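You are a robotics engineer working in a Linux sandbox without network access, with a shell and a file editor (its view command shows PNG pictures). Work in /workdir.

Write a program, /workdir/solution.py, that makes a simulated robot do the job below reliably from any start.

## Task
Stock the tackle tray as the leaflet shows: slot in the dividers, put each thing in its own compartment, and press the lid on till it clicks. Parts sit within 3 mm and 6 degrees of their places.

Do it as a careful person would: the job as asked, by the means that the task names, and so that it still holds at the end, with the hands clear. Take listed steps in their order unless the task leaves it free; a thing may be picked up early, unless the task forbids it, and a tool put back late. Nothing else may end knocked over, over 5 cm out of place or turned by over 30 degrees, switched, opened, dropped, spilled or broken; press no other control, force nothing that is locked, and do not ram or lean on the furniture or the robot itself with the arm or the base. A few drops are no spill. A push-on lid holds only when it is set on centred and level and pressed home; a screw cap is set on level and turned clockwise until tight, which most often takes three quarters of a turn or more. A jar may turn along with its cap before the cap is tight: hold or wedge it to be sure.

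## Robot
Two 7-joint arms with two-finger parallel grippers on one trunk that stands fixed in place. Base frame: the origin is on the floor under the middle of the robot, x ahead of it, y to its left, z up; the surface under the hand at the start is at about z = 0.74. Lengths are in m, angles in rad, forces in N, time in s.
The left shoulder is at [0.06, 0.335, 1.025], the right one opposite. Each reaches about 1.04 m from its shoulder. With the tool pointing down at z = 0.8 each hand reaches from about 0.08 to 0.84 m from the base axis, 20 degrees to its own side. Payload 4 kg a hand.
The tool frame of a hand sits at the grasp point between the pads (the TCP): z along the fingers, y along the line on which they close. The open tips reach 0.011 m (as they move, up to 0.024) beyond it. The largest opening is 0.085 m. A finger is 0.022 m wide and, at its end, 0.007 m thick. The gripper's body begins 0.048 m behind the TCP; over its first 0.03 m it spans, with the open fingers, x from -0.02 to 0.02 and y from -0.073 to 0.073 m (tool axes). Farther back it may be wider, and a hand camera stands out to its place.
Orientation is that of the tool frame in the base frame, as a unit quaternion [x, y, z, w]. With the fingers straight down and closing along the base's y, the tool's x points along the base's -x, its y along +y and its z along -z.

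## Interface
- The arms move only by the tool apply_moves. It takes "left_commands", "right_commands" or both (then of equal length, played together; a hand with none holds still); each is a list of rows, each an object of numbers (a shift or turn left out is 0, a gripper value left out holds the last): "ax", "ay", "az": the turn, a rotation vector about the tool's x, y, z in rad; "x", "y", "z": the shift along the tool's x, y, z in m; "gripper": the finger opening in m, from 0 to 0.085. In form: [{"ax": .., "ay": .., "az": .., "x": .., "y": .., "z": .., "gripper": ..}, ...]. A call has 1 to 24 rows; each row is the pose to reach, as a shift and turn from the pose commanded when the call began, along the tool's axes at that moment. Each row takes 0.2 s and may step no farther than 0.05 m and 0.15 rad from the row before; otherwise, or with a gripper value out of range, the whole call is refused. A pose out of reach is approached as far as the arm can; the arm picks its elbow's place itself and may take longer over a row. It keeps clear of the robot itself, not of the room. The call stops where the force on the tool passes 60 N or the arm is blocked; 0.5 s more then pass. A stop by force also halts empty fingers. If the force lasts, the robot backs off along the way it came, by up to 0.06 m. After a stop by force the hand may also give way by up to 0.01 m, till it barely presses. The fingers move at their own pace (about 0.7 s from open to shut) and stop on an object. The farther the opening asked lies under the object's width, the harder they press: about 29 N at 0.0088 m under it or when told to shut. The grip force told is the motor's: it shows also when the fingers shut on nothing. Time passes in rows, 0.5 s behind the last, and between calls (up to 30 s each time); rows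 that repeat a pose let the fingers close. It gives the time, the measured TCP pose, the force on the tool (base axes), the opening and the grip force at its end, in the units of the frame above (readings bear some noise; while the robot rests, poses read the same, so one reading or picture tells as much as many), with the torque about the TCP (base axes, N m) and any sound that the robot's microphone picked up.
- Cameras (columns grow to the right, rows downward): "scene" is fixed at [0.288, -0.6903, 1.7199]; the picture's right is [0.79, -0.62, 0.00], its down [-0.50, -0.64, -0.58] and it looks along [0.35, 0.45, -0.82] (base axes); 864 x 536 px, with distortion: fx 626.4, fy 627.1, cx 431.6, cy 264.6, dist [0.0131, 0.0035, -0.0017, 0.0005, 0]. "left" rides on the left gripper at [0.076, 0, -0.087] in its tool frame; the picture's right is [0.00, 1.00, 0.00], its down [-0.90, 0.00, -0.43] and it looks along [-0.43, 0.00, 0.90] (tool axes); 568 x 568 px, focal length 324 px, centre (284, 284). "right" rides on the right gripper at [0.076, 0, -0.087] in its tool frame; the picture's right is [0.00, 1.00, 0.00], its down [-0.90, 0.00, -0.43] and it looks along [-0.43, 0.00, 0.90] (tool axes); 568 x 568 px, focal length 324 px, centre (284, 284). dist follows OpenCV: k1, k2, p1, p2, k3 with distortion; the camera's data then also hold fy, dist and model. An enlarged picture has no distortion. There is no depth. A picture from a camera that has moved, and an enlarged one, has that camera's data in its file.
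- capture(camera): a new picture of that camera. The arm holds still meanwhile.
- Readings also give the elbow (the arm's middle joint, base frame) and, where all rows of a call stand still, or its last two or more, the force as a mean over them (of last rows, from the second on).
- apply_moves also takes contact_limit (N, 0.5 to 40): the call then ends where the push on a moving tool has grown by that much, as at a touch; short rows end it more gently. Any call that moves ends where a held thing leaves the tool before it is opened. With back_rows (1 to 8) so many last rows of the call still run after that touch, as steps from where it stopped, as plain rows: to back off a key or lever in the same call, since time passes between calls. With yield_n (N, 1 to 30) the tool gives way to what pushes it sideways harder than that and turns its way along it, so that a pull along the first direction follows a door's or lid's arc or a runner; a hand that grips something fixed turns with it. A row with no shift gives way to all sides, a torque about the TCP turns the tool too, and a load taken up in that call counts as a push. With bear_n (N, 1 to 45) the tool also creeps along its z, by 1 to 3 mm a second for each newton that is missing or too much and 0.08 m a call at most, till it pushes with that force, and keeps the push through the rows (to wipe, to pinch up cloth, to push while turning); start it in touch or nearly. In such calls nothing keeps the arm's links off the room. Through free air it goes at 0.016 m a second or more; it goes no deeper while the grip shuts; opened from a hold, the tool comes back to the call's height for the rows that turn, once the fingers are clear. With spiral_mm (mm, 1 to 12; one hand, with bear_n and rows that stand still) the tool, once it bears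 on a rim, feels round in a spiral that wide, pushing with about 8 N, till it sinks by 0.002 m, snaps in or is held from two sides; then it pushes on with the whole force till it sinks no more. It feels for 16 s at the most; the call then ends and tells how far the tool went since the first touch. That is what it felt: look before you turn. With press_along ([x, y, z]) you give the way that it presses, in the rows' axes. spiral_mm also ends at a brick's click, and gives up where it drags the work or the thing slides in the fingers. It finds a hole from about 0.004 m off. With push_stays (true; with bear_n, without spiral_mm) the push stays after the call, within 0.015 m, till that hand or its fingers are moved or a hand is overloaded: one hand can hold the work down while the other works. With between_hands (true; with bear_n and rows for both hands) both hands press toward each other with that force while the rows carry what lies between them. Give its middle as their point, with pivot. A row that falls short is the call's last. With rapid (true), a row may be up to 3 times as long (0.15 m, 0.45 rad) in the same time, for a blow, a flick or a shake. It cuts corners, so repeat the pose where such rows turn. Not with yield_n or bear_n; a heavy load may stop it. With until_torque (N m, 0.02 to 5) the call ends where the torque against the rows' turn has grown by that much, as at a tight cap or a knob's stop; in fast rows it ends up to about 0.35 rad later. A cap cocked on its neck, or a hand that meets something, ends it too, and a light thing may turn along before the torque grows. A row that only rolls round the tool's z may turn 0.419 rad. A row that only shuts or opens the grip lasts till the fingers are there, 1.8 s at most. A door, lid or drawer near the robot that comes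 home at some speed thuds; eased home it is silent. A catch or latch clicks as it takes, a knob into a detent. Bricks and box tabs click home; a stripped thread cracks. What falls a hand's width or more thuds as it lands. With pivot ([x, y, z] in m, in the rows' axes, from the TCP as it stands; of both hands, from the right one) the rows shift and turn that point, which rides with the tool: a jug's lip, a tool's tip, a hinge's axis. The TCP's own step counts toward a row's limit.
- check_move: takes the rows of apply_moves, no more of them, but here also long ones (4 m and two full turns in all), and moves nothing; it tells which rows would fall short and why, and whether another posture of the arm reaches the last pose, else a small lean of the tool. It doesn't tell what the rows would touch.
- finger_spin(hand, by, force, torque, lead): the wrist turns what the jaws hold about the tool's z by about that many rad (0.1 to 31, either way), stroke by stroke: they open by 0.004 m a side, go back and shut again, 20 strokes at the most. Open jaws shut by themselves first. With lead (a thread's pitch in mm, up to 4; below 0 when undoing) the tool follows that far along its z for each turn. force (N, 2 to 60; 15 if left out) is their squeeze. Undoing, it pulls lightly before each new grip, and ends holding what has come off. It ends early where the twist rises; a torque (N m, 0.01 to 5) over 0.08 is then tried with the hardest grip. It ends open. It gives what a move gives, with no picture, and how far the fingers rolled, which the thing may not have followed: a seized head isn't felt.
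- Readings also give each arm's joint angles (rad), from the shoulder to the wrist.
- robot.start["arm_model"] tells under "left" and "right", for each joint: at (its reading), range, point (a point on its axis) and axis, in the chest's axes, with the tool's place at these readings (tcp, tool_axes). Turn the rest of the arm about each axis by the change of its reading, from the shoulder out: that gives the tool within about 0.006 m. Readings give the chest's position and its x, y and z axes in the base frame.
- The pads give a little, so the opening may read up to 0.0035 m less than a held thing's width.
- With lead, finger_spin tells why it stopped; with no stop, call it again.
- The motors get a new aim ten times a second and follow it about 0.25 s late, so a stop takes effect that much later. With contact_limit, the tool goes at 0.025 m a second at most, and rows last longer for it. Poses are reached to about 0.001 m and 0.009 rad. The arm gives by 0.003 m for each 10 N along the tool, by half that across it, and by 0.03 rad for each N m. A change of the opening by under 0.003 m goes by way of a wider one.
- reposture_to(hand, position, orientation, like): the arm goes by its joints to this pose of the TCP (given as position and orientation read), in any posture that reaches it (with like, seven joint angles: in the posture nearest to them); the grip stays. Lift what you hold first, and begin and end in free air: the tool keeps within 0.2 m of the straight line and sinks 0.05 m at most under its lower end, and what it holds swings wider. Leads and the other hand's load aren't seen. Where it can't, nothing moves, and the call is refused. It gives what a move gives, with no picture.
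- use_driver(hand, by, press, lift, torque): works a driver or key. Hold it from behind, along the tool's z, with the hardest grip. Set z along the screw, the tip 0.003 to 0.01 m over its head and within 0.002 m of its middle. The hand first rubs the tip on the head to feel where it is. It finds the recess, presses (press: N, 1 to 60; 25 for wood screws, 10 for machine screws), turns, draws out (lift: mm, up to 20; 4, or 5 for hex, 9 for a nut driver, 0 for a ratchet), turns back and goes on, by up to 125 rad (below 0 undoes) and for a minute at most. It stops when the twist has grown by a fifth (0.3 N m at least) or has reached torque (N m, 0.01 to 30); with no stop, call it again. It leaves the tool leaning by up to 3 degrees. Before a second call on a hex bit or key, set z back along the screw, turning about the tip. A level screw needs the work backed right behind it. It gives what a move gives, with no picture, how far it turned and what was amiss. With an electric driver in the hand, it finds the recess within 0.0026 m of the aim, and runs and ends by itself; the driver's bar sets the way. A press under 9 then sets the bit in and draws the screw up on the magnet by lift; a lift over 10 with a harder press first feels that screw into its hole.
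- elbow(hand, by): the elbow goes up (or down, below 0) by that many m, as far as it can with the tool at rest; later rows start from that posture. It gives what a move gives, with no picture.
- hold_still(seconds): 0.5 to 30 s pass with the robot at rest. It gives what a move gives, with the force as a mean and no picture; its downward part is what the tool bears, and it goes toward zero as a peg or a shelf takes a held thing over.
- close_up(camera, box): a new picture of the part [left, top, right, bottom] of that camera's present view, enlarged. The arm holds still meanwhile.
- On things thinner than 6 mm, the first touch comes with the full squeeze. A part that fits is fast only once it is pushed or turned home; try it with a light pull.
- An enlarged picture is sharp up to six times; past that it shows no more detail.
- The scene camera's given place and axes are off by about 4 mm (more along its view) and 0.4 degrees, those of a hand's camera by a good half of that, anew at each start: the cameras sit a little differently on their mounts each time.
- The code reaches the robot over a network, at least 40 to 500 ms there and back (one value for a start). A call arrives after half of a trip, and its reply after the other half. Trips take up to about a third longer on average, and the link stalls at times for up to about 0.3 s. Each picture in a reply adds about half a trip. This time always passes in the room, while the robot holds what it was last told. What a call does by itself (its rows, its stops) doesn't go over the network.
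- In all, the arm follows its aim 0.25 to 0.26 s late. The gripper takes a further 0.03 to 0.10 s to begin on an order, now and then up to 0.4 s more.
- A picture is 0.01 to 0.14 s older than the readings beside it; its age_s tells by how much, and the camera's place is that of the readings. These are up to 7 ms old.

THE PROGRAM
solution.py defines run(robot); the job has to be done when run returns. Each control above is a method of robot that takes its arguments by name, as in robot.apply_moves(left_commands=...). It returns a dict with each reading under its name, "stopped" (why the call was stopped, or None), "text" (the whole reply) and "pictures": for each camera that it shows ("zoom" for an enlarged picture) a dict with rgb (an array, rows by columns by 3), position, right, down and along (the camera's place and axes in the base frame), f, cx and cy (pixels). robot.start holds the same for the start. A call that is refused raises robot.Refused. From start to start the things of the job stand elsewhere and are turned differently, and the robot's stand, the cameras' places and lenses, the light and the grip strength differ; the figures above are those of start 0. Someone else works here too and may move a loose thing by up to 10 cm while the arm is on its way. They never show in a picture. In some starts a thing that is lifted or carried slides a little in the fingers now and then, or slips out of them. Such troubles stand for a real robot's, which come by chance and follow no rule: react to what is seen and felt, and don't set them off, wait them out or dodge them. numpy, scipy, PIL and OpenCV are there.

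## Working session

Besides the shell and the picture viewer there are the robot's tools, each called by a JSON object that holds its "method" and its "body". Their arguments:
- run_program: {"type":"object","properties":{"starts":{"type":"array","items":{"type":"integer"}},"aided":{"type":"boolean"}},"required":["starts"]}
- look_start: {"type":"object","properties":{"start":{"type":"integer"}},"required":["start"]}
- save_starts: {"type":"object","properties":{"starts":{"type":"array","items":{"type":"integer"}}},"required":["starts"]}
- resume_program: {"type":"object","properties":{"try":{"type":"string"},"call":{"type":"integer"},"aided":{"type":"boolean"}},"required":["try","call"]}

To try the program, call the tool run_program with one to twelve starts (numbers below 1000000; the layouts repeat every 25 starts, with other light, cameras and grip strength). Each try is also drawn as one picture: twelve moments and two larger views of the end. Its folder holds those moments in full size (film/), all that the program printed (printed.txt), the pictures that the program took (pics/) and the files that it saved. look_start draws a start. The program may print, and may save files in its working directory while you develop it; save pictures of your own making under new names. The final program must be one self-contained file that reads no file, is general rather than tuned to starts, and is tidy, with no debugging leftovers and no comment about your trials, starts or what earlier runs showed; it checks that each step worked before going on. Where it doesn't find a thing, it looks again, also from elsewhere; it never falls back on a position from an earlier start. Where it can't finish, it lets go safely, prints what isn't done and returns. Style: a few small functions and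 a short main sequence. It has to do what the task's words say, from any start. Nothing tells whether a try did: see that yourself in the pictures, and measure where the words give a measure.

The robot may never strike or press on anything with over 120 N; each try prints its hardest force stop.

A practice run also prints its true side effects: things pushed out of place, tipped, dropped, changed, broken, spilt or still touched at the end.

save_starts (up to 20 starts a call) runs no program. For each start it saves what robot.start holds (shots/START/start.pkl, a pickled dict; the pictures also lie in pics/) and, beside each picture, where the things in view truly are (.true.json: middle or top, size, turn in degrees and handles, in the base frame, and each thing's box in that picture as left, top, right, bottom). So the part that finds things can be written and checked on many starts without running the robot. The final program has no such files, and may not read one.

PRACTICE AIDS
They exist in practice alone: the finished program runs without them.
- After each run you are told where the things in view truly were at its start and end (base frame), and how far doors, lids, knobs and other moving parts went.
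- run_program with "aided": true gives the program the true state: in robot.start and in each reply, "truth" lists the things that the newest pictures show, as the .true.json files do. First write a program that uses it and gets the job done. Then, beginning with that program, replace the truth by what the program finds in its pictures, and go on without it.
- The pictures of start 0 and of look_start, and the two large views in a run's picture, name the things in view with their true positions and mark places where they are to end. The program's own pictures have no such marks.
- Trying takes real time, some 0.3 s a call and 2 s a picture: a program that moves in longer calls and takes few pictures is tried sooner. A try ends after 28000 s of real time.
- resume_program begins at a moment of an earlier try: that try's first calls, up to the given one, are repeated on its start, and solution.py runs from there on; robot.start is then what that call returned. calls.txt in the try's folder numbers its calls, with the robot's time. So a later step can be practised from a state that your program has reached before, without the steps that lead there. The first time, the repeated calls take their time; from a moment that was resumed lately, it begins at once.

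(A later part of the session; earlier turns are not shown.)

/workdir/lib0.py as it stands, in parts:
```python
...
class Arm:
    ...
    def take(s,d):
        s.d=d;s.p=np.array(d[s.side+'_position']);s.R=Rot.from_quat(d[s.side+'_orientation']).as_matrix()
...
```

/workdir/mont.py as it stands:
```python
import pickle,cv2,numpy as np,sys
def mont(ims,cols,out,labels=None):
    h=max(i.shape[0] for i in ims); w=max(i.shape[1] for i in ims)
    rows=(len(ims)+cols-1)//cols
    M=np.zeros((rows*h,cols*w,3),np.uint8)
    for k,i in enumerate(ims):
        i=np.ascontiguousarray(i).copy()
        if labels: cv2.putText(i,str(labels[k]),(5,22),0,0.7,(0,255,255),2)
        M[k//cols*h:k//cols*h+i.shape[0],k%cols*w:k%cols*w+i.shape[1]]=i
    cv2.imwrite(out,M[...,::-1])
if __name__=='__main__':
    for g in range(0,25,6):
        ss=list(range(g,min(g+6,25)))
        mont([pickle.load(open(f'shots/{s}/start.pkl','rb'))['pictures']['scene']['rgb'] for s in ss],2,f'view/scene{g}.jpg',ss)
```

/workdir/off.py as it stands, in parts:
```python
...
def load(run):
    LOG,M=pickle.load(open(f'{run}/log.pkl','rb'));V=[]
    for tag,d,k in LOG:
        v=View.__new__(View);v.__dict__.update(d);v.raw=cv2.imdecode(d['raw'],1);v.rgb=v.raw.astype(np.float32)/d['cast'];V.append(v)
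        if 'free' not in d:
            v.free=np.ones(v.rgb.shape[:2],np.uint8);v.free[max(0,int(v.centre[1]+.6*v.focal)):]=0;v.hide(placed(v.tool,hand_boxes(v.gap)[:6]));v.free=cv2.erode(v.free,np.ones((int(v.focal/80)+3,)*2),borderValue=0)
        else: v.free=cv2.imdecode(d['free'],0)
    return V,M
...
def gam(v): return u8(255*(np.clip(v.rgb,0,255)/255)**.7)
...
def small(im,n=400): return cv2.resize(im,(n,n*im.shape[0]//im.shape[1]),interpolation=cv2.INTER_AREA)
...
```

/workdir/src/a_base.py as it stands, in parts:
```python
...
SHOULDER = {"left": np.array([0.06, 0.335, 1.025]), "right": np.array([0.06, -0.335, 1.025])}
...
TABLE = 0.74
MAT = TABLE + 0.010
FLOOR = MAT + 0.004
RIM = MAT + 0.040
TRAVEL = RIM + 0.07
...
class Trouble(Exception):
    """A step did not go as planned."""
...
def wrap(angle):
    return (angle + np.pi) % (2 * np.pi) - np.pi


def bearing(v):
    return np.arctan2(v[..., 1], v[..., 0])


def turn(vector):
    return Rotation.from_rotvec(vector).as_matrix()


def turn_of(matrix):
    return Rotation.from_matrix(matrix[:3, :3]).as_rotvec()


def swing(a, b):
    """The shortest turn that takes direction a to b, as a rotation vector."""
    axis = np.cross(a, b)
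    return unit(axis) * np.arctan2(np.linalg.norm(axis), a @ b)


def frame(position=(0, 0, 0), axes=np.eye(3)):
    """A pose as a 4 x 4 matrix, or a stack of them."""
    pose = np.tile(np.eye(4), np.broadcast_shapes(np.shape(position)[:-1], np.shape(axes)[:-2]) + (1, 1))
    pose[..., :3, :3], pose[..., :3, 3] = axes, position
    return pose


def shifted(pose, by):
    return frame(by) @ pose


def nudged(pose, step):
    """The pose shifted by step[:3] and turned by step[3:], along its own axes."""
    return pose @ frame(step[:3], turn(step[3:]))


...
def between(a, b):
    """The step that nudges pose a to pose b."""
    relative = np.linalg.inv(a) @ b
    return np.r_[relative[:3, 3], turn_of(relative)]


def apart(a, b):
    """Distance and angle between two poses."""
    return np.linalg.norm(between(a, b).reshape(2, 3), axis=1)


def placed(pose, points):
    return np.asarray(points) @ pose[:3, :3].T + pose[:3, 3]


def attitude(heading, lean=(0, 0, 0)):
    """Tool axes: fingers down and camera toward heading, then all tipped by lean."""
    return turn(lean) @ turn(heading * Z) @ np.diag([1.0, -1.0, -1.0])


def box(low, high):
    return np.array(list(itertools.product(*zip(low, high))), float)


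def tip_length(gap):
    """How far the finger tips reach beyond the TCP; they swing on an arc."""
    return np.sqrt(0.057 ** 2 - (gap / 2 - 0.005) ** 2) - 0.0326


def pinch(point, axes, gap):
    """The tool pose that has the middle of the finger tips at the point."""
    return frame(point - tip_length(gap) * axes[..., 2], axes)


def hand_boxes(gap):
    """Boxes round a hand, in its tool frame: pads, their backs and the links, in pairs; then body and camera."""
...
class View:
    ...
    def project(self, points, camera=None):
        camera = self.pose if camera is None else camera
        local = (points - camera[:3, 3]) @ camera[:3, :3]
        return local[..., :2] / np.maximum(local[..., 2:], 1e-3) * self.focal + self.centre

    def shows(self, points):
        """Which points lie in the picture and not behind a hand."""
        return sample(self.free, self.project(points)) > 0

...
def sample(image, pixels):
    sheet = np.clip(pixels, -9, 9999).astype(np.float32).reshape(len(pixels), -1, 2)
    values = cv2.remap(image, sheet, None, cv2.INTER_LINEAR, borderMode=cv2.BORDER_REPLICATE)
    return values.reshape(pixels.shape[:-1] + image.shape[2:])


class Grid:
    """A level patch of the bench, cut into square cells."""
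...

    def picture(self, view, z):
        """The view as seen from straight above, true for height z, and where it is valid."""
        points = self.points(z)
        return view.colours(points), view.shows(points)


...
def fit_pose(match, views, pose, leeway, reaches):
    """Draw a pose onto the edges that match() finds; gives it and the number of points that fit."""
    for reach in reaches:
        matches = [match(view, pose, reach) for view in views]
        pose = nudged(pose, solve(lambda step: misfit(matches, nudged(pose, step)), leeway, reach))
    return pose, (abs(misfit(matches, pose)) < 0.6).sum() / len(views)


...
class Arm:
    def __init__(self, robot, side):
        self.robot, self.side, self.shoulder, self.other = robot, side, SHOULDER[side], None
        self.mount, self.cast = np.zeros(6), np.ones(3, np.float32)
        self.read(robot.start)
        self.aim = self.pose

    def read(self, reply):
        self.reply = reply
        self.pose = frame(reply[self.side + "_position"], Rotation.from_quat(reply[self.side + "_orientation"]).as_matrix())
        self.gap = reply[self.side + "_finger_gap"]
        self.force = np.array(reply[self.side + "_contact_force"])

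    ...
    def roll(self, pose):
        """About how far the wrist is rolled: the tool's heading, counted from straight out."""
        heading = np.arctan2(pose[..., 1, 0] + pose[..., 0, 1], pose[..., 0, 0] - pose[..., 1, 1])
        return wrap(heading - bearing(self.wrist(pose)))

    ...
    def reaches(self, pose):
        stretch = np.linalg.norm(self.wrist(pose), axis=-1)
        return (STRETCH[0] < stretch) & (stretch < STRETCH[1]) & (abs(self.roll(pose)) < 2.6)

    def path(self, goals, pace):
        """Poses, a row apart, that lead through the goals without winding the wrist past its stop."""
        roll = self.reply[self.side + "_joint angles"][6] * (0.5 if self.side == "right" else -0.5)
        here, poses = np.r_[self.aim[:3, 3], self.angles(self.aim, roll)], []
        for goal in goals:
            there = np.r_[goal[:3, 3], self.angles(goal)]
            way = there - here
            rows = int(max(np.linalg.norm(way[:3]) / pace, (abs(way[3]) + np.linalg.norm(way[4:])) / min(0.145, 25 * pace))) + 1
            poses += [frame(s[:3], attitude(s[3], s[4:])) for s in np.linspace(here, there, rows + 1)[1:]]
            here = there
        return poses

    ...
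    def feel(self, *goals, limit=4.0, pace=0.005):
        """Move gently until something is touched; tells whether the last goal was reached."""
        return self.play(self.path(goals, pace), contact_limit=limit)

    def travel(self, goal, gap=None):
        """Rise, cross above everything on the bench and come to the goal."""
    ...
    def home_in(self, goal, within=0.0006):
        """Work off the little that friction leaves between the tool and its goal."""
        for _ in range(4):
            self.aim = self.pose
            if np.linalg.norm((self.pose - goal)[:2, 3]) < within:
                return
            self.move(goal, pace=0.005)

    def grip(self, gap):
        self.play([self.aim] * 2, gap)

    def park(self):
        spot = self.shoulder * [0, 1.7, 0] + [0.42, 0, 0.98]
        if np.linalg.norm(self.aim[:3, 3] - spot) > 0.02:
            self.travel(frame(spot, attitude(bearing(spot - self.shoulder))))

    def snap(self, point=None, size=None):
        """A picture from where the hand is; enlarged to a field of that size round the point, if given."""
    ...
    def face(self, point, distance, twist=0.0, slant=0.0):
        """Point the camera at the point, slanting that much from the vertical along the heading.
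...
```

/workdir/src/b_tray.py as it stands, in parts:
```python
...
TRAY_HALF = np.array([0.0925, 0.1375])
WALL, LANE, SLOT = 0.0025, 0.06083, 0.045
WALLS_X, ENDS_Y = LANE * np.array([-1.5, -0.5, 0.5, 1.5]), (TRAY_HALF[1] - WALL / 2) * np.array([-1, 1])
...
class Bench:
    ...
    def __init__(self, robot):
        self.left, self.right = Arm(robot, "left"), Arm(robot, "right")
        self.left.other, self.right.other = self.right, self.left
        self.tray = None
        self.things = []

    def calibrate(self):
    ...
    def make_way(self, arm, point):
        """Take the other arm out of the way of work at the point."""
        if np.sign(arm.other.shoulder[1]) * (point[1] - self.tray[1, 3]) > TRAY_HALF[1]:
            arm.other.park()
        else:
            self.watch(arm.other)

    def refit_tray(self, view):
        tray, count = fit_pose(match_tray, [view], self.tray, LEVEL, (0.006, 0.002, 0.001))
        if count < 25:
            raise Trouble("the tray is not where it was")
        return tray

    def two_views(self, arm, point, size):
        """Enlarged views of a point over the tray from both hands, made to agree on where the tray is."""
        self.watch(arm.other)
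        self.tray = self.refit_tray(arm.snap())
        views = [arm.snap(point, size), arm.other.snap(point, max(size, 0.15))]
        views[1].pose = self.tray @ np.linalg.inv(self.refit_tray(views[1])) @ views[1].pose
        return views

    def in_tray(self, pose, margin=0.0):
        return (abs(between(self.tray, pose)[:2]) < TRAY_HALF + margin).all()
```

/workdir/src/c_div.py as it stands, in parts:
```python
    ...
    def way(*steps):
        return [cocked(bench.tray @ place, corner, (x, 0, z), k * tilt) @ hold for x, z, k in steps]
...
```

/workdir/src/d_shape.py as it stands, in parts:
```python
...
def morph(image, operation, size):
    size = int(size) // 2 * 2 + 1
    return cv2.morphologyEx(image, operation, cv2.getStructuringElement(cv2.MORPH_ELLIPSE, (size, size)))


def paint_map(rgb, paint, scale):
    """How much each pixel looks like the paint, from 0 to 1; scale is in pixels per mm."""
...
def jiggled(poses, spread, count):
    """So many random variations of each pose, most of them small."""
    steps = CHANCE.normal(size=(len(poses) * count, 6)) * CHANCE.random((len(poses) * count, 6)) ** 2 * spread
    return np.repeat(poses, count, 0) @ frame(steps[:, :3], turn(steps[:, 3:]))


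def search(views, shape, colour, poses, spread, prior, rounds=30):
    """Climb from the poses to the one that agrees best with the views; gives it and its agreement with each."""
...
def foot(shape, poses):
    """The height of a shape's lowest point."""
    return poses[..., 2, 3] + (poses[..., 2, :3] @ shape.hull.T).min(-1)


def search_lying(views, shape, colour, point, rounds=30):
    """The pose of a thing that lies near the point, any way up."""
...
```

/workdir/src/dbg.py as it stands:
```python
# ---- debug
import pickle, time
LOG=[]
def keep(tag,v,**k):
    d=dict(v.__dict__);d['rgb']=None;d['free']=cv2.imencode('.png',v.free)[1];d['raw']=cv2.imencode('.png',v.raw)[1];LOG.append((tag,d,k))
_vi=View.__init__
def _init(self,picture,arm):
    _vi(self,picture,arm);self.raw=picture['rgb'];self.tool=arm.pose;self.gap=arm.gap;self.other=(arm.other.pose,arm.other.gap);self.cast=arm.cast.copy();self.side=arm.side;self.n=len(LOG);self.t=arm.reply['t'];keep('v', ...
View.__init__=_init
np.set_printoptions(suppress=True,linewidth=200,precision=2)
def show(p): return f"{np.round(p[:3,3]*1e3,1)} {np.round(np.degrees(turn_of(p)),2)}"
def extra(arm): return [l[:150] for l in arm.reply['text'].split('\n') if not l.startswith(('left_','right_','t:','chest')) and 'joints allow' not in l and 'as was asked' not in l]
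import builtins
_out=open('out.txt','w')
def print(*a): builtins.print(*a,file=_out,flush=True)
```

View /workdir/view/a.jpg

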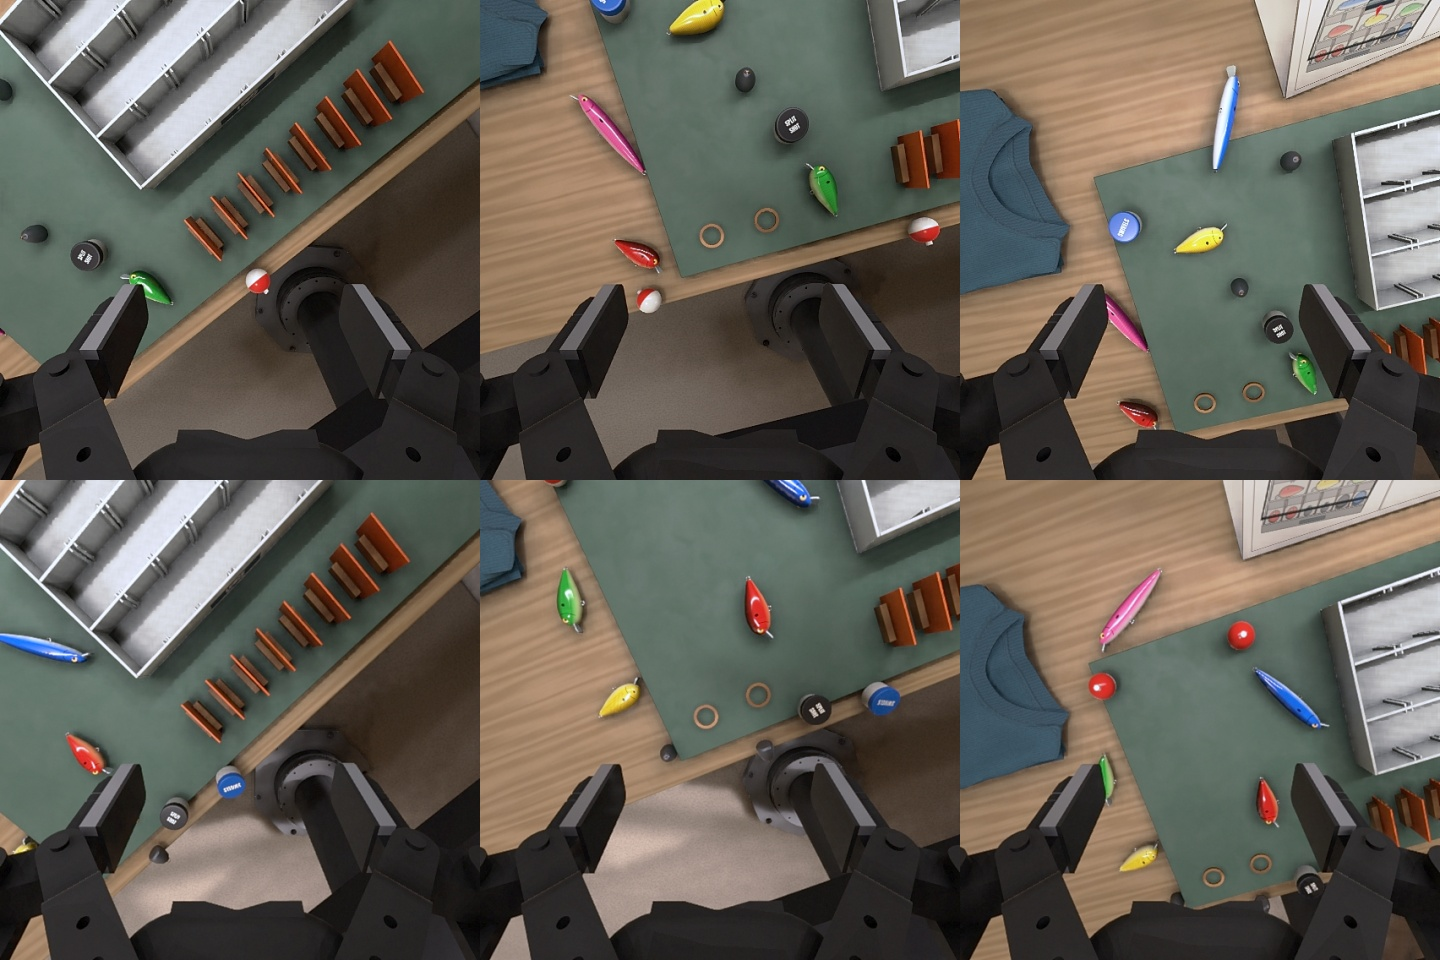

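```bash
cd /workdir && python - <<'E'
import re
p='src/a_base.py';s=open(p).read()
s=s.replace('''        self.read(robot.start)
        self.aim = self.pose
''','''        self.read(robot.start)
        self.aim = self.pose
        self.taken_at = None      # the tool's pose where it took what it holds
''')
s=s.replace('''    def path(self, goals, pace):''','''    def serves(self, pose):
        """Whether the arm reaches the pose and the way down to it."""
        return self.reaches(pose) & self.reaches(shifted(pose, (TRAVEL - pose[..., 2, 3:]) * Z))

    def path(self, goals, pace):''')
s=s.replace('''    def park(self):''','''    def take(self, goal, width):
        """Go the last of the way by touch and shut the fingers on something of that width."""
        if not self.feel(goal):
            self.move(nudged(self.aim, [0, 0, -0.002, 0, 0, 0]))
            if apart(self.pose, goal)[0] > 0.009:
                raise Trouble("the fingers met something")
        self.grip(0)
        self.aim = self.taken_at = self.pose
        if not 0.7 * width - 0.002 < self.gap < width + 0.004:
            raise Trouble("the fingers took no proper hold")

    def release(self, gap):
        """Open the fingers that far and draw them back."""
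        self.grip(gap)
        self.taken_at = None
        back = nudged(self.aim, [0, 0, -0.015, 0, 0, 0])
        self.move(back, shifted(back, 0.025 * Z), pace=0.006, rest=0)

    def put_back(self):
        """Set down whatever is still held where it was taken."""
        if self.taken_at is not None and self.gap > 0.001:
            if apart(self.pose, self.taken_at)[0] > 0.003:
                self.travel(shifted(self.taken_at, 0.03 * Z))
                self.feel(self.taken_at)
            self.release(min(self.gap + 0.006, 0.085))
        self.taken_at = None

    def park(self):''')
open(p,'w').write(s)

p='src/b_tray.py';s=open(p).read()
s=s.replace('''        self.tray = None
        self.things = []
''','''        self.tray = None
''')
s=s.replace('''    def refit_tray(self, view):''','''    def arm_for(self, point):
        """The arm nearer to the point, with the other out of its way."""
        arm = self.left if point[1] > 0.14 or np.linalg.norm((point - self.right.shoulder)[:2]) > 0.8 else self.right
        self.make_way(arm, point)
        return arm

    def refit_tray(self, view):''')
open(p,'w').write(s)
E
cat > src/e_find.py <<'E'
# ---------------------------------------------------------------- finding the tackle

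@dataclass(eq=False)
class Thing:
    name: str
    shape: Shape
    colour: str
    lane: int
    span: tuple                   # the slots between which its compartment lies
    pose: np.ndarray = None       # where it was last seen or put
    tries: int = 0
    done: bool = False

    @property
    def compartment(self):
        """The corners of its compartment, in the tray's frame."""
        ends = np.clip(SLOT * np.array(self.span) + (0.001, -0.001), WALL - TRAY_HALF[1], TRAY_HALF[1] - WALL)
        return box(((WALL - LANE) / 2, ends[0], FLOOR - RIM), ((LANE - WALL) / 2, ends[1], FLOOR - RIM)) + self.lane * LANE * X

    @property
    def place(self):
        """Its pose in the tray's frame: in the middle of its compartment, head to the left."""
        return frame(self.compartment.mean(0) - self.shape.hull[:, 2].min() * Z, turn(np.pi / 2 * Z))

    def houses(self, tray, pose):
        return (abs(between(tray, pose)[:2] - self.place[:2, 3]) < np.ptp(self.compartment, axis=0)[:2] / 2).all()

    def covers(self, point):
        if self.pose is None:
            return False
        rim = cv2.convexHull(np.float32(placed(self.pose, self.shape.hull)[:, :2]))
        return cv2.pointPolygonTest(rim, point[:2].tolist(), True) > -0.006

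    def error(self, tray):
        """How far it is shifted and turned from its place."""
        shift, angle = between(tray @ self.place, self.pose).reshape(2, 3)
        return np.linalg.norm(shift[:2]), np.linalg.norm(swing(Z, self.pose[:3, 2]) if self.shape.round else angle)


def leaflet():
    return [Thing("blue minnow", MINNOW, "blue", 1, (0, 3)), Thing("pink minnow", MINNOW, "pink", 1, (-3, 0)),
            Thing("red crankbait", CRANKBAIT, "red", 0, (1, 3)), Thing("yellow crankbait", CRANKBAIT, "yellow", 0, (-1, 1)),
            Thing("green crankbait", CRANKBAIT, "green", 0, (-3, -1)),
            Thing("first bobber", BOBBER, "red", -1, (2, 3)), Thing("second bobber", BOBBER, "red", -1, (1, 2)),
            Thing("first sinker", SINKER, "lead", -1, (0, 1)), Thing("second sinker", SINKER, "lead", -1, (-1, 0)),
            Thing("split shot pot", POT, "lead", -1, (-2, -1)), Thing("swivel pot", POT, "blue", -1, (-3, -2))]


def sightings(view, grid, where, shape, colour):
    """Likely poses of one kind of thing in a wide view, each with its merit."""
    points = grid.points(MAT + 0.008)
    likeness = sample(paint_map(view.rgb, colour, 1), view.project(points))
    size = 0.3 * shape.width / grid.cell
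    response = (cv2.GaussianBlur(likeness, (0, 0), size) - cv2.GaussianBlur(likeness, (0, 0), 2.5 * size)) * view.shows(points)
    peaks = np.argwhere(where & (response > 0.12) & (response == ndimage.maximum_filter(response, int(0.04 / grid.cell))))
    peaks = sorted(map(tuple, peaks), key=lambda peak: -response[peak])[:6]
    found = [search_lying([view], shape, colour, points[peak], rounds=12) for peak in peaks]
    return [(agreement.mean(), pose) for pose, agreement in found]


class Tackle:
    """The things to be stocked, and a map of the bench round them."""

    def __init__(self, bench):
        self.bench, self.things, self.mistaken = bench, leaflet(), []
        self.origin = bench.tray[:3, 3] * [1, 1, 0]
        self.grid = Grid(self.origin + 0.1 * Y, np.array([0.36, 0.56]))
        self.bare = {"mat": np.zeros(self.grid.shape, bool), "wood": np.zeros(self.grid.shape, bool)}
        self.ground = self.clutter = None

    def survey(self, thorough):
        """Look over the bench for the things whose whereabouts are unknown."""
        views, spots = [], [(-0.2, 0.1), (-0.2, 0.34), (0.02, 0.3)]
        if thorough:
            spots += [(-0.1, 0.5), (0.14, 0.42), (0.08, 0.1), (0, -0.08), (-0.18, -0.14)]
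        for x, y in spots + CHANCE.normal(size=(len(spots), 2)) * 0.02 * thorough:
            point = self.origin + (x, y, MAT)
            arm = self.bench.arm_for(point)
            arm.face(point, 0.32, slant=-0.2)
            views.append(arm.snap())
        where = self.map_ground(views)
        if not thorough:
            self.grid.fill(where, placed(self.bench.tray, 1.15 * TRAY_RIM), 0)
        self.assign(views, where > 0)

    def map_ground(self, views):
        """Note where mat and wood lie bare; gives the extent of the bench."""
        for view, (paint, z) in itertools.product(views, (("mat", MAT), ("wood", TABLE))):
            points = self.grid.points(z)
            likeness = paint_map(view.rgb, paint, 0) - sum(paint_map(view.rgb, other, 1) for other in ("green", "yellow", "red"))
            seen = (sample(likeness, view.project(points)) > 0.5) & view.shows(points)
            self.bare[paint] |= morph(seen.astype(np.uint8), cv2.MORPH_OPEN, 15) > 0
        to_mat, to_wood = (ndimage.distance_transform_edt(~self.bare[paint]) for paint in ("mat", "wood"))
        self.ground = np.where(to_mat < to_wood, MAT, TABLE).astype(np.float32)
        self.clutter = morph((np.minimum(to_mat, to_wood) > 0).astype(np.uint8), cv2.MORPH_OPEN, 5)
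        return ((to_mat < 50) | (to_wood < 25)).astype(np.uint8)

    def assign(self, views, where):
        """Give each lost thing the best sighting that no other thing accounts for."""
        leads = [(merit, pose, thing) for thing in self.things if thing.pose is None for view in views
                 for merit, pose in sightings(view, self.grid, where, thing.shape, thing.colour)]
        for merit, pose, thing in sorted(leads, key=lambda lead: self.doubt(*lead[1:]) - lead[0]):
            if merit > 0.4 and thing.pose is None and not any(other.covers(pose[:3, 3]) for other in self.things):
                thing.pose = pose
                print('  sighted',thing.name,round(merit,2),show(pose))

    def doubt(self, pose, thing):
        return 0.15 * sum(shape is thing.shape and apart(pose, old)[0] < 0.02 for shape, old in self.mistaken)

    def inspect(self, thing):
        """Measure a thing's pose in two close views."""
        point, views = thing.pose[:3, 3], []
        arm, inside = self.bench.arm_for(point), self.bench.in_tray(thing.pose)
        twists = np.array([1.57, -1.57]) - bearing(point - arm.shoulder) if inside else np.array([1.9, -1.9])
        for twist in sorted(twists, key=lambda twist: -twist * arm.roll(arm.aim)):
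            arm.face(point, 0.19, twist, -0.27 if inside else -0.35)
            views.append(arm.snap(point, np.ptp(thing.shape.hull, axis=0).max() + 0.07))
        pose, agreement = search_lying(views, thing.shape, thing.colour, point)
        print('  inspect',arm.side,[v.n for v in views],show(pose),'tilt',round(tilt(pose)),'moved',(pose-thing.pose)[:3,3]*1e3,agreement.ravel());note('inspect',thing.name,views,pose)
        if agreement.mean() < 0.55 or agreement.min() < 0.2:
            self.mistaken.append((thing.shape, thing.pose))
            thing.pose = None
            raise Trouble(f"the {thing.name} is not where it was")
        thing.pose = pose
        if inside:
            self.bench.tray = self.bench.refit_tray(*views)


E
cat > src/f_move.py <<'E'
# ---------------------------------------------------------------- moving the tackle

DEPTH = 0.008                     # how far the finger tips go past the point that they grip
LANE_GAP = 0.030                  # the widest opening at which the fingers fit into a lane


class Relief:
    """Heights of all that a hand has to clear when it moves one thing."""

    def __init__(self, tackle, thing):
        tray, self.grid = tackle.bench.tray, tackle.grid
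        self.solid, clutter = tackle.ground.copy(), tackle.clutter.copy()
        for step in range(8):     # the leaflet leans back behind the tray
            self.grid.fill(self.solid, tackle.origin + box((0.165 + 0.012 * step, -0.21, 0), (0.36, 0.21, 0)), RIM + 0.033 * step)
        self.grid.fill(self.solid, placed(tray, TRAY_RIM), RIM)
        for other in tackle.things:
            if other is thing or other.houses(tray, thing.pose):
                self.grid.fill(self.solid, placed(tray, other.compartment), FLOOR)
        for other in tackle.things:
            if other is not thing and other.pose is not None:
                corners = placed(other.pose, other.shape.hull)
                self.solid = np.maximum(self.solid, self.grid.fill(np.zeros_like(self.solid), corners, corners[:, 2].max()))
        self.grid.fill(clutter, placed(thing.pose, 1.3 * thing.shape.hull), 0)
        self.roomy = morph(np.maximum(self.solid, clutter * np.float32(MAT + 0.012)), cv2.MORPH_DILATE, 11)

    def overlap(self, poses, gap):
        """How far the hand would have to rise to clear what is solid, and to have room to spare."""
        boxes = np.array(hand_boxes(gap))
        points = np.unique(((boxes[:, None] + boxes[:, :, None]) / 2).reshape(-1, 3).round(4), axis=0)
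        points = points @ poses[:, :3, :3].transpose(0, 2, 1) + poses[:, None, :3, 3]
        cells = tuple(np.moveaxis(self.grid.cells(points), -1, 0))
        return [np.maximum((heights[cells] - points[..., 2]).max(1) + 0.0012, 0) for heights in (self.solid, self.roomy)]

    def free_spot(self):
        """A point of the mat with room round it, in reach of both arms."""
        points = self.grid.points(MAT)
        room = ndimage.distance_transform_edt(abs(self.roomy - MAT) < 0.001) * self.grid.cell
        stretch = np.max([np.linalg.norm((points - shoulder)[..., :2], axis=2) for shoulder in SHOULDER.values()], axis=0)
        merit = np.minimum(room, 0.07) - 0.02 * stretch - 2 * np.maximum(stretch - 0.68, 0)
        return points[np.unravel_index(merit.argmax(), merit.shape)]


@dataclass
class Move:
    cost: float
    arm: Arm
    gap: float
    pick: np.ndarray
    put: np.ndarray


def attitudes(heading):
    """Tool axes for headings all round, with every lean across and along the fingers."""
    angles = itertools.product(heading + np.arange(24) * np.pi / 12, np.linspace(-0.45, 0.45, 19), np.linspace(-1, 1, 21))
    return Rotation.from_euler("ZXY", list(angles)).as_matrix() @ attitude(0)


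def awkwardness(poses):
    return 2 * poses[:, 2, 0] ** 2 + 5 * poses[:, 2, 1] ** 2


def grasps(arm, relief, point, axes, gap):
    """The tool poses that can straddle the point, raised clear of what lies around, and their costs."""
    poses = pinch(point + DEPTH * axes[:, :, 2], axes, gap)
    poses = poses[arm.serves(poses)]
    lift, roomy = relief.overlap(poses, gap)
    poses[:, 2, 3] += lift
    costs = (lift / 0.005) ** 2 + np.minimum(roomy - lift, 0.015) / 0.006 + awkwardness(poses) + 0.02 * arm.roll(poses) ** 2
    return poses[lift < 0.011], costs[lift < 0.011]


def picks(arm, relief, thing):
    """The ways for an arm to take a thing: tool poses, costs and openings, cheapest first."""
    axis = thing.pose[:3, 2 if thing.shape.round else 0]
    axes, found = attitudes(bearing(axis)), []
    axes = axes[abs(axes[:, :, 1] @ axis) < (0.06 if thing.shape.round else 0.55)]
    for spare in (0.014, 0.008, 0.004):
        poses, costs = grasps(arm, relief, placed(thing.pose, thing.shape.grip), axes, thing.shape.width + spare)
        costs += 0.008 / spare + 12 * abs(poses[:, :3, 1] @ axis) + 0.05 * thing.tries * CHANCE.random(len(costs))
        found.append((poses, costs, np.full(len(costs), thing.shape.width + spare)))
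    poses, costs, gaps = map(np.concatenate, zip(*found))
    best = np.argsort(costs)[:1500]
    return poses[best], costs[best], gaps[best]


def moves_into_tray(arm, relief, thing, place, poses, costs, gaps):
    """The best ways to lay the thing straight into its place, the fingers closing across the lane."""
    holds = np.linalg.inv(thing.pose) @ poses
    for side in (1, -1):
        spin = wrap(side * np.pi / 2 - bearing(holds[:, :, 1]))
        puts = place @ frame(axes=turn(spin[:, None] * Z)) @ holds
        fits = arm.serves(puts) & (relief.overlap(puts, min(thing.shape.width + 0.002, 0.024))[0] < 0.003)
        total = costs + 10 * awkwardness(puts) + 0.5 * (puts[:, 1, 0] * arm.shoulder[1] < 0)
        total = np.where(fits & (thing.shape.round | (abs(spin) < 0.07)), total, np.inf)
        best = total.argmin()
        yield Move(total[best], arm, gaps[best], poses[best], puts[best])


def moves_onto_mat(arm, relief, thing, spot, poses, costs, gaps):
    """The best way to lay the thing on the free spot, as near to right way up as one move can bring it."""
    shape = thing.shape
    puts, put_costs = grasps(arm, relief, spot + (shape.grip[2] - shape.hull[:, 2].min()) * Z, attitudes(0), shape.width + 0.006)
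    held = np.linalg.inv(poses) @ thing.pose
    ahead, aside, up = (held[:, :3, k] @ puts[:, 2, :3].T for k in range(3))
    if shape.round:
        amiss = 15 * np.arctan2(np.hypot(ahead, aside), up)
    else:
        pitch = np.arctan2(abs(ahead), np.hypot(aside, up))
        amiss = 10 * np.arctan2(abs(aside), up) + 200 * np.ptp(shape.hull[:, 0]) * pitch + 1 - held[:, :3, 0] @ puts[:, 1, :3].T
    total = costs[:, None] + put_costs + amiss + 2 * thing.tries
    if total.size:
        pick, put = np.unravel_index(total.argmin(), total.shape)
        rise = max(MAT - foot(shape, puts[put] @ held[pick]), -0.003)
        yield Move(total.min(), arm, gaps[pick], poses[pick], shifted(puts[put], rise * Z))


def plan(tackle, thing):
    """The cheapest move that brings the thing into its place or nearer to that, if there is any."""
    bench, relief, moves = tackle.bench, Relief(tackle, thing), []
    spot = relief.free_spot()
    for arm in (bench.left, bench.right):
        ways = picks(arm, relief, thing)
        if len(ways[0]):
            moves += moves_into_tray(arm, relief, thing, bench.tray @ thing.place, *ways)
            moves += moves_onto_mat(arm, relief, thing, spot, *ways)
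    print('  plan',[(m.arm.side[0],round(m.cost,1)) for m in moves],'spot',spot)
    return min((move for move in moves if move.cost < np.inf), key=lambda move: move.cost, default=None)


def track(views, thing, expected, leeway):
    """The thing's pose near the expected one, and how well it agrees with the views."""
    def prior(poses):
        steps = np.linalg.inv(expected) @ poses
        steps = np.c_[steps[:, :3, 3], Rotation.from_matrix(steps[:, :3, :3]).as_rotvec()] / leeway
        return 0.03 * np.log1p(steps ** 2).sum(1)

    poses = np.r_[expected[None], jiggled(expected[None], 2 * np.array(leeway), 300)]
    pose, agreement = search(views, thing.shape, thing.colour, poses, leeway, prior, 20)
    print('  track',[v.n for v in views],between(expected,pose)*[1e3,1e3,1e3,57.3,57.3,57.3],agreement.ravel());note('track',thing.name,views,pose)
    return pose, agreement.mean()


def pick_up(bench, thing, move):
    arm, point = move.arm, thing.pose[:3, 3]
    bench.make_way(arm, point)
    hover = nudged(move.pick, [0, 0, -0.03, 0, 0, 0])
    hover = shifted(hover, 0.012 * Z) if bench.in_tray(thing.pose) else hover
    arm.travel(hover, gap=move.gap)
    arm.home_in(hover)
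    pose, agreement = track([arm.snap()], thing, thing.pose, [0.002] * 3 + [0.03] * 3)
    if agreement < 0.35 or apart(pose, thing.pose)[0] > 0.004:
        raise Trouble(f"the {thing.name} has moved")
    arm.take(move.pick, thing.shape.width)
    print('  took',round(arm.gap*1e3,1),between(move.pick,arm.pose)*1e3,arm.force)


def lay_in_tray(bench, thing, move):
    """Measure how the thing sits in the fingers, above its compartment, and lower it into the middle."""
    arm, held = move.arm, np.linalg.inv(move.arm.pose) @ thing.pose
    held[1, 3] -= placed(held, thing.shape.grip)[1]
    arm.travel(shifted(move.put, 0.055 * Z))
    views = bench.two_views(arm, (arm.pose @ held)[:3, 3], 0.15)
    pose, _ = track(views, thing, arm.pose @ held, [0.003] * 3 + [0.06] * 3)
    held, place = np.linalg.inv(arm.pose) @ pose, bench.tray @ thing.place
    laid = move.put @ held
    amiss = swing(laid[:3, 2], Z) if thing.shape.round else turn_of(place @ np.linalg.inv(laid))
    put = move.put @ frame(axes=turn(np.clip(amiss @ move.put[:3, :3], [-0.02, -0.2, -0.1], [0.02, 0.2, 0.1])))
    held[1, 3] -= placed(held, thing.shape.grip * X)[1]
    put = shifted(put, (place - put @ held)[:3, 3])
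    arm.move(shifted(put, 0.045 * Z), pace=0.005)
    arm.home_in(shifted(put, 0.045 * Z), 0.0004)
    if thing.shape.width > LANE_GAP:      # the fingers cannot follow it down, so it has to drop the last bit
        put[2, 3] = RIM + tip_length(arm.gap) - 0.003
    reached = arm.feel(shifted(put, -0.002 * Z), limit=2.5, pace=0.003)
    print('  laid',reached,(arm.pose-put)[:3,3]*1e3,arm.force,arm.reply[arm.side+'_torque'],round(arm.gap*1e3,1),extra(arm))
    thing.pose = place
    deep = arm.pose[2, 3] - tip_length(arm.gap) < RIM - 0.009
    arm.release(min(thing.shape.width + 0.005, LANE_GAP if deep else 0.085))


def lay_on_mat(bench, thing, move):
    arm, held = move.arm, np.linalg.inv(move.arm.pose) @ thing.pose
    bench.make_way(arm, move.put[:3, 3])
    arm.travel(shifted(move.put, 0.02 * Z))
    reached = arm.feel(shifted(move.put, -0.008 * Z), limit=2, pace=0.003)
    print('  staged',reached,(arm.pose-move.put)[:3,3]*1e3,arm.force,round(arm.gap*1e3,1),extra(arm))
    thing.pose = arm.pose @ held
    arm.release(thing.shape.width + 0.008)


def advance(tackle, thing):
    """Look at a thing and, unless it is in its place, make one move with it."""
    bench = tackle.bench
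    tackle.inspect(thing)
    shift, angle = thing.error(bench.tray)
    housed = thing.houses(bench.tray, thing.pose)
    if housed: print('  error',round(shift*1e3,1),round(np.degrees(angle),1),between(bench.tray@thing.place,thing.pose)*[1e3,1e3,1e3,57.3,57.3,57.3])
    move = None if shift < 0.0026 and angle < 0.1 else plan(tackle, thing)
    if move is None:
        thing.done = housed
        return
    print('  move',move.arm.side,round(move.cost,1),move.gap,'pick',att(move.pick),'put',att(move.put))
    pick_up(bench, thing, move)
    (lay_in_tray if bench.in_tray(move.put) else lay_on_mat)(bench, thing, move)


def stock(bench):
    tackle = Tackle(bench)
    tackle.survey(thorough=False)
    while waiting := [thing for thing in tackle.things if not thing.done and thing.tries < 12]:
        thing = min(waiting, key=lambda thing: 9 if thing.pose is None else np.linalg.norm((thing.pose - bench.tray)[:2, 3] + (0.1, 0)))
        thing.tries += 1
        print(thing.name,thing.tries,'t',round(max(bench.left.reply['t'],bench.right.reply['t'])))
        try:
            if thing.pose is None:
                thing.tries += 2
                tackle.survey(thorough=True)
            else:
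                advance(tackle, thing)
        except Trouble as trouble:
            print('TROUBLE',trouble)
            bench.left.put_back()
            bench.right.put_back()
    return tackle


E
python - <<'E'
p='/workdir/src/a_base.py';s=open(p).read()
s=s.replace('''    def picture(self, view, z):''','''    def fill(self, image, corners, value):
        return cv2.fillConvexPoly(image, cv2.convexHull(self.cells(corners)[:, ::-1].copy()), float(value))

    def picture(self, view, z):''')
open(p,'w').write(s)
p='/workdir/src/b_tray.py';s=open(p).read()
s=s.replace('''WALL, LANE, SLOT =''','''TRAY_RIM = box((*-TRAY_HALF, 0), (*TRAY_HALF, 0))
WALL, LANE, SLOT =''')
s=s.replace('''    def refit_tray(self, view):
        tray, count = fit_pose(match_tray, [view], self.tray''','''    def refit_tray(self, *views):
        tray, count = fit_pose(match_tray, views, self.tray''')
open(p,'w').write(s)
p='/workdir/src/dbg.py';s=open(p).read()
s+='''NOTES=[]
def note(tag,name,views,pose): NOTES.append((tag,name,[v.n for v in views],pose))
def tilt(p): return np.degrees(np.arccos(np.clip(p[2,2],-1,1)))
def att(p): return f"{np.round(p[:3,3]*1e3)} {np.round(Rotation.from_matrix(p[:3,:3]@attitude(0)).as_euler('ZXY',degrees=True))}"
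'''
open(p,'w').write(s)
E
cat runs/013_start16/out.txt | head -40; tail -5 runs/013_start16/calls.txt | cut -c1-200
```

```text
[ 689.8 -279.8  790. ] [0.   0.   0.08]
-1 2
  cand [ 517.8 -153.5  767. ] [0.   0.   0.03] 26.0
  hover [ 0.01 -0.11  0.    0.    0.    2.89] 26.0
  grip 0.0018 [ 0.   0.1 -0.5]
  track [-2.05 -0.42  0.06 -1.9   0.05 -2.78]
    settle [-2.03 -0.32 -0.04 -1.9   0.05 -2.78] [0.487, 0.759, 0.387, 1.473, -0.318, 0.834, -0.012]
  in hand [ 2.1  -0.21  0.43 -2.12 -0.97  5.18] 80.0 tray [ 689.9 -280.   790. ] [0.  0.  0.1]
  pre [ 1.56  0.89 -0.56  1.19 -6.95  2.84]
  enter True [-0.5  0.7  0.5] [ 1.58 -0.01 25.25  3.88  1.02 -2.59]
  seat False [0.3 0.1 0.1] [ 2.03 -0.11  0.15  3.87 -0.98 -4.59] []
-1 1
  cand [ 517.7 -189.6  767. ] [0.  0.  0.1] 26.0
  hover [0.   0.05 0.   0.   0.   0.64] 26.0
  grip 0.0019 [0.6 0.6 0.6]
  track [-1.76  0.63 -0.5  -1.82 -3.94 -4.37]
    settle [-1.76  0.73 -0.5  -1.82 -3.94 -4.37] [0.38, 0.735, 0.344, 1.508, -0.29, 0.813, 0.058]
  in hand [ 1.87 -0.16  0.71 -0.2   1.48  3.44] 80.0 tray [ 691.2 -279.9  790. ] [ 0.    0.   -0.34]
  pre [ 1.45 -0.39 -0.02  2.19 -3.43 -3.12]
  enter True [-0.5 -1.   0. ] [-0.33  0.95 24.94  5.82 -6.51 -2.69]
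  seat False [0.  0.6 0.9] [ 0.07  0.1   0.44  3.81 -2.52 -2.7 ] []
0 1
  cand [ 517.9 -225.6  767. ] [0.   0.   0.12] 26.0
  hover [ 0.03 -0.13  0.    0.    0.    0.42] 26.0
  grip 0.0021 [-0.3 -0.3  0.8]
  track [ 0.31 -1.61 -0.01 -7.44  0.07 -2.37]
    settle [ 0.34 -1.61 -0.21 -7.44  0.07 -2.37] [0.349, 0.866, 0.368, 1.236, -0.312, 0.955, 0.04]
  in hand [ 1.56 -0.09  0.39 -0.23 -1.25  1.31] 74.0 tray [ 691.  -279.8  790. ] [ 0.    0.   -0.44]
  pre [-0.52  0.52  0.68  4.42  1.28 -2.72]
  enter True [-0.6  0.7  0.7] [-1.02 -0.33 24.71  5.76  0.77 -0.95]
  seat True [-2.4 -0.9  7.7] [-0.06 -0.92  0.21  5.77 -1.23 -0.95] []
-1 0
  cand [ 516.6 -261.7  767. ] [ 0.    0.   -0.08] 26.0
  hover [ 0.01 -0.03  0.    0.    0.    3.52] 26.0
  grip 0.002 [0.  0.1 0.7]
TROUBLE stopped in row 7 (right hand): the held thing left the tool; the commanded pose is now the measured one
1 0
  cand [ 519.3 -260.5  767. ] [0.   0.   0.11] 26.0
  hover [0.01 0.06 0.   0.   0.   0.41] 26.0
  grip 0.002 [-0.6 -0.4  1.4]
198 325.4 s capture
199 325.7 s close_up
200 326.0 s close_up
201 329.3 s apply_moves
202 333.5 s apply_moves
```

```bash
cd /workdir && for r in 012_start26 012_start27 013_start16; do (cat runs/$r/out.txt 2>/dev/null || cat runs/$r/printed.txt) | tail -12 | cut -c1-220; done; cat > t6.py <<'E'
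from off import *
ims=[]
for r in ('012_start26','012_start27','013_start16'):
    V,M=load(f'runs/{r}')
    for k in (-8,-6,-5,-4): ims.append(small(gam(V[k]),380))
mont(ims,4,'view/a.jpg')
E
python t6.py
```

```text
  enter True [-0.4  0.   0.6] [ -0.83   1.03 -24.56  -2.43   2.38   2.27]
  seat False [ 0.1 -0.4  0.2] [-1.53  0.5  -0.76 -2.45 -1.62  0.26] ["right joints allow a turn about the tool's z of: [3.491, -3.665]", "stopped in row 11 (right hand): the force on the tool changed by as much as was as
  spot lid [ 686.6 -499.5  750. ] [  0.   0. -15.] 0.6276692
  lid [ 686.1 -499.8  749.4] [  0.21  -0.02 -14.9 ] 192.5
  grip 0.0137 [0.1 0.6 1.6]
  in hand [-0.29  1.51  0.67  0.47 -5.4  -0.26] 116.0 track [ 0.93  1.02  0.76 -2.83  0.01 -1.99] tray [-0.11 -0.29  0.    0.    0.   -2.59] [-1.1 -0.5 -1.4]
  set False [-0.3 -0.3  1.6] [-0.01, 0.09, 0.03] [ 0.37  0.39  6.65  2.57 -0.48  2.19] ["right joints allow a turn about the tool's z of: [1.396, -5.061]", "stopped in row 15 (right hand): the force on the tool changed b
  press 10 False [-0.3 -0.2  0.2] [-0.06, -0.04, 0.03] [ 0.16  0.19  6.65  2.57 -0.48  2.19] ["right joints allow a turn about the tool's z of: [1.396, -5.061]", "stopped in row 8 (right hand): the force on the tool chan
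  press 20 False [-0.9  0.7 -1.2] [-0.26, -0.07, -0.02] [ 0.36 -0.01  7.85  2.57 -0.48  2.19] ["right joints allow a turn about the tool's z of: [1.396, -5.061]", 'heard: snap', "stopped in row 19 (right hand): the force
  press 30 True [-8.2 -2.8 24.1] [-0.12, 0.35, 0.05] [ 0.56 -0.01  7.95  8.23 -0.5   2.19] ["right joints allow a turn about the tool's z of: [1.396, -5.061]"]
  press 40 True [-8.3 -3.1 42.1] [-0.05, 0.39, -0.01] [-0.38 -3.91 11.64 22.34 -6.22  2.19] ["right joints allow a turn about the tool's z of: [1.396, -5.061]"]
  end [-0.22  2.25 -6.69 -1.95 -2.78  0.87] 116.5
  enter True [0.  0.1 0.8] [ -1.46   0.32 -24.89   1.62  -1.78   5.51]
  seat False [-1.  -0.4  1.1] [-0.45  0.14 -1.39  1.62  0.22  5.51] ["right joints allow a turn about the tool's z of: [3.491, -3.665]", "stopped in row 11 (right hand): the force on the tool changed by as much as was as
  spot lid [ 697.9 -613.   750. ] [ 0.   0.  16.5] 0.64934325
  lid [ 698.  -612.9  749. ] [ 0.35  0.05 17.12] 189.5
  grip 0.014 [ 0.8 -0.4  0.4]
  in hand [ 0.45  0.77  1.51 -3.56  2.27  0.15] 116.0 track [-1.23  1.04 -0.64  1.42  1.41  1.86] tray [ 0.24 -0.29  0.    0.    0.    1.36] [ 0.   0.5 -2.6]
  set False [0.7 0.4 0.8] [0.1, -0.02, -0.04] [-0.12 -0.31  5.31  3.38  0.73 -3.57] ["right joints allow a turn about the tool's z of: [1.571, -5.061]", "stopped in row 14 (right hand): the force on the tool changed by a
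  press 10 False [-2.  -0.9  1.8] [-0.04, 0.02, 0.02] [-0.12 -0.11  5.31  3.38  0.73 -3.57] ["right joints allow a turn about the tool's z of: [1.571, -5.061]", "stopped in row 11 (right hand): the force on the tool chan
  press 20 False [-0.7 -0.7  1.9] [-0.06, -0.07, -0.01] [-0.82 -0.31  5.21  4.79 -0.68 -3.57] ["right joints allow a turn about the tool's z of: [1.571, -5.061]", "stopped in row 18 (right hand): the force on the tool ch
  press 30 True [-6.2 -0.6 23.9] [-0.08, 0.33, -0.05] [-1.21 -1.91  6.31 10.46 -0.67 -0.76] ["right joints allow a turn about the tool's z of: [1.571, -5.061]", 'heard: snap']
  press 40 True [-10.4  -2.1  44.3] [-0.08, 0.54, -0.02] [-1.79 -4.71  9.62 23.19 -2.07 -0.79] ["right joints allow a turn about the tool's z of: [1.571, -5.061]"]
  end [-0.22  1.73 -7.08  1.33 -0.02 -0.04] 134.0
  spot lid [ 563.5 -612.   750. ] [ 0.   0.  16.5] 0.6337062
  lid [ 564.7 -611.9  748.8] [ 0.2   0.09 16.22] 182.5
  grip 0.0137 [-1.2 -0.7  0. ]
    settle [ 1.18 -0.39  1.86  0.    0.   -2.28] [0.347, 1.011, 0.665, 1.033, -0.578, 1.265, -1.333]
  in hand [-0.72  1.59 -0.02 -0.79 -3.46 -1.82] 110.0 track [-0.  0.  0.  0.  0. -0.] tray [-0.5   0.58  0.    0.    0.   -3.41] [-0.5  0.8 -0.8]
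  set False [ 0.4  1.6 -0.6] [0.12, 0.03, -0.02] [-0.05  0.44  6.08  0.63  0.8   4.62] []
  press 10 False [ 0.7  0.9 -0.2] [0.13, -0.07, 0.03] [-0.05 -0.06  6.08  0.63  0.8   4.62] []
  press 20 False [-0.5  0.3  2.1] [0.07, -0.02, -0.08] [-0.45 -0.16  6.08  3.46  0.79  4.62] []
  press 30 False [-0.6  0.1  1.3] [0.11, 0.07, 0.13] [-0.45 -0.66  7.28  6.29  0.78  4.62] ['heard: snap']
    settle [-1.81 -0.78  1.4  -9.89  1.47 -0.  ] [0.342, 0.977, 0.684, 0.958, -0.562, 1.37, -1.367]
    settle [-1.81 -0.78  1.3  -9.89  1.47 -0.  ] [0.342, 0.977, 0.684, 0.958, -0.562, 1.37, -1.367]
  end [-0.2   1.31 -7.11 -1.19  0.44  0.27] 153.5
```

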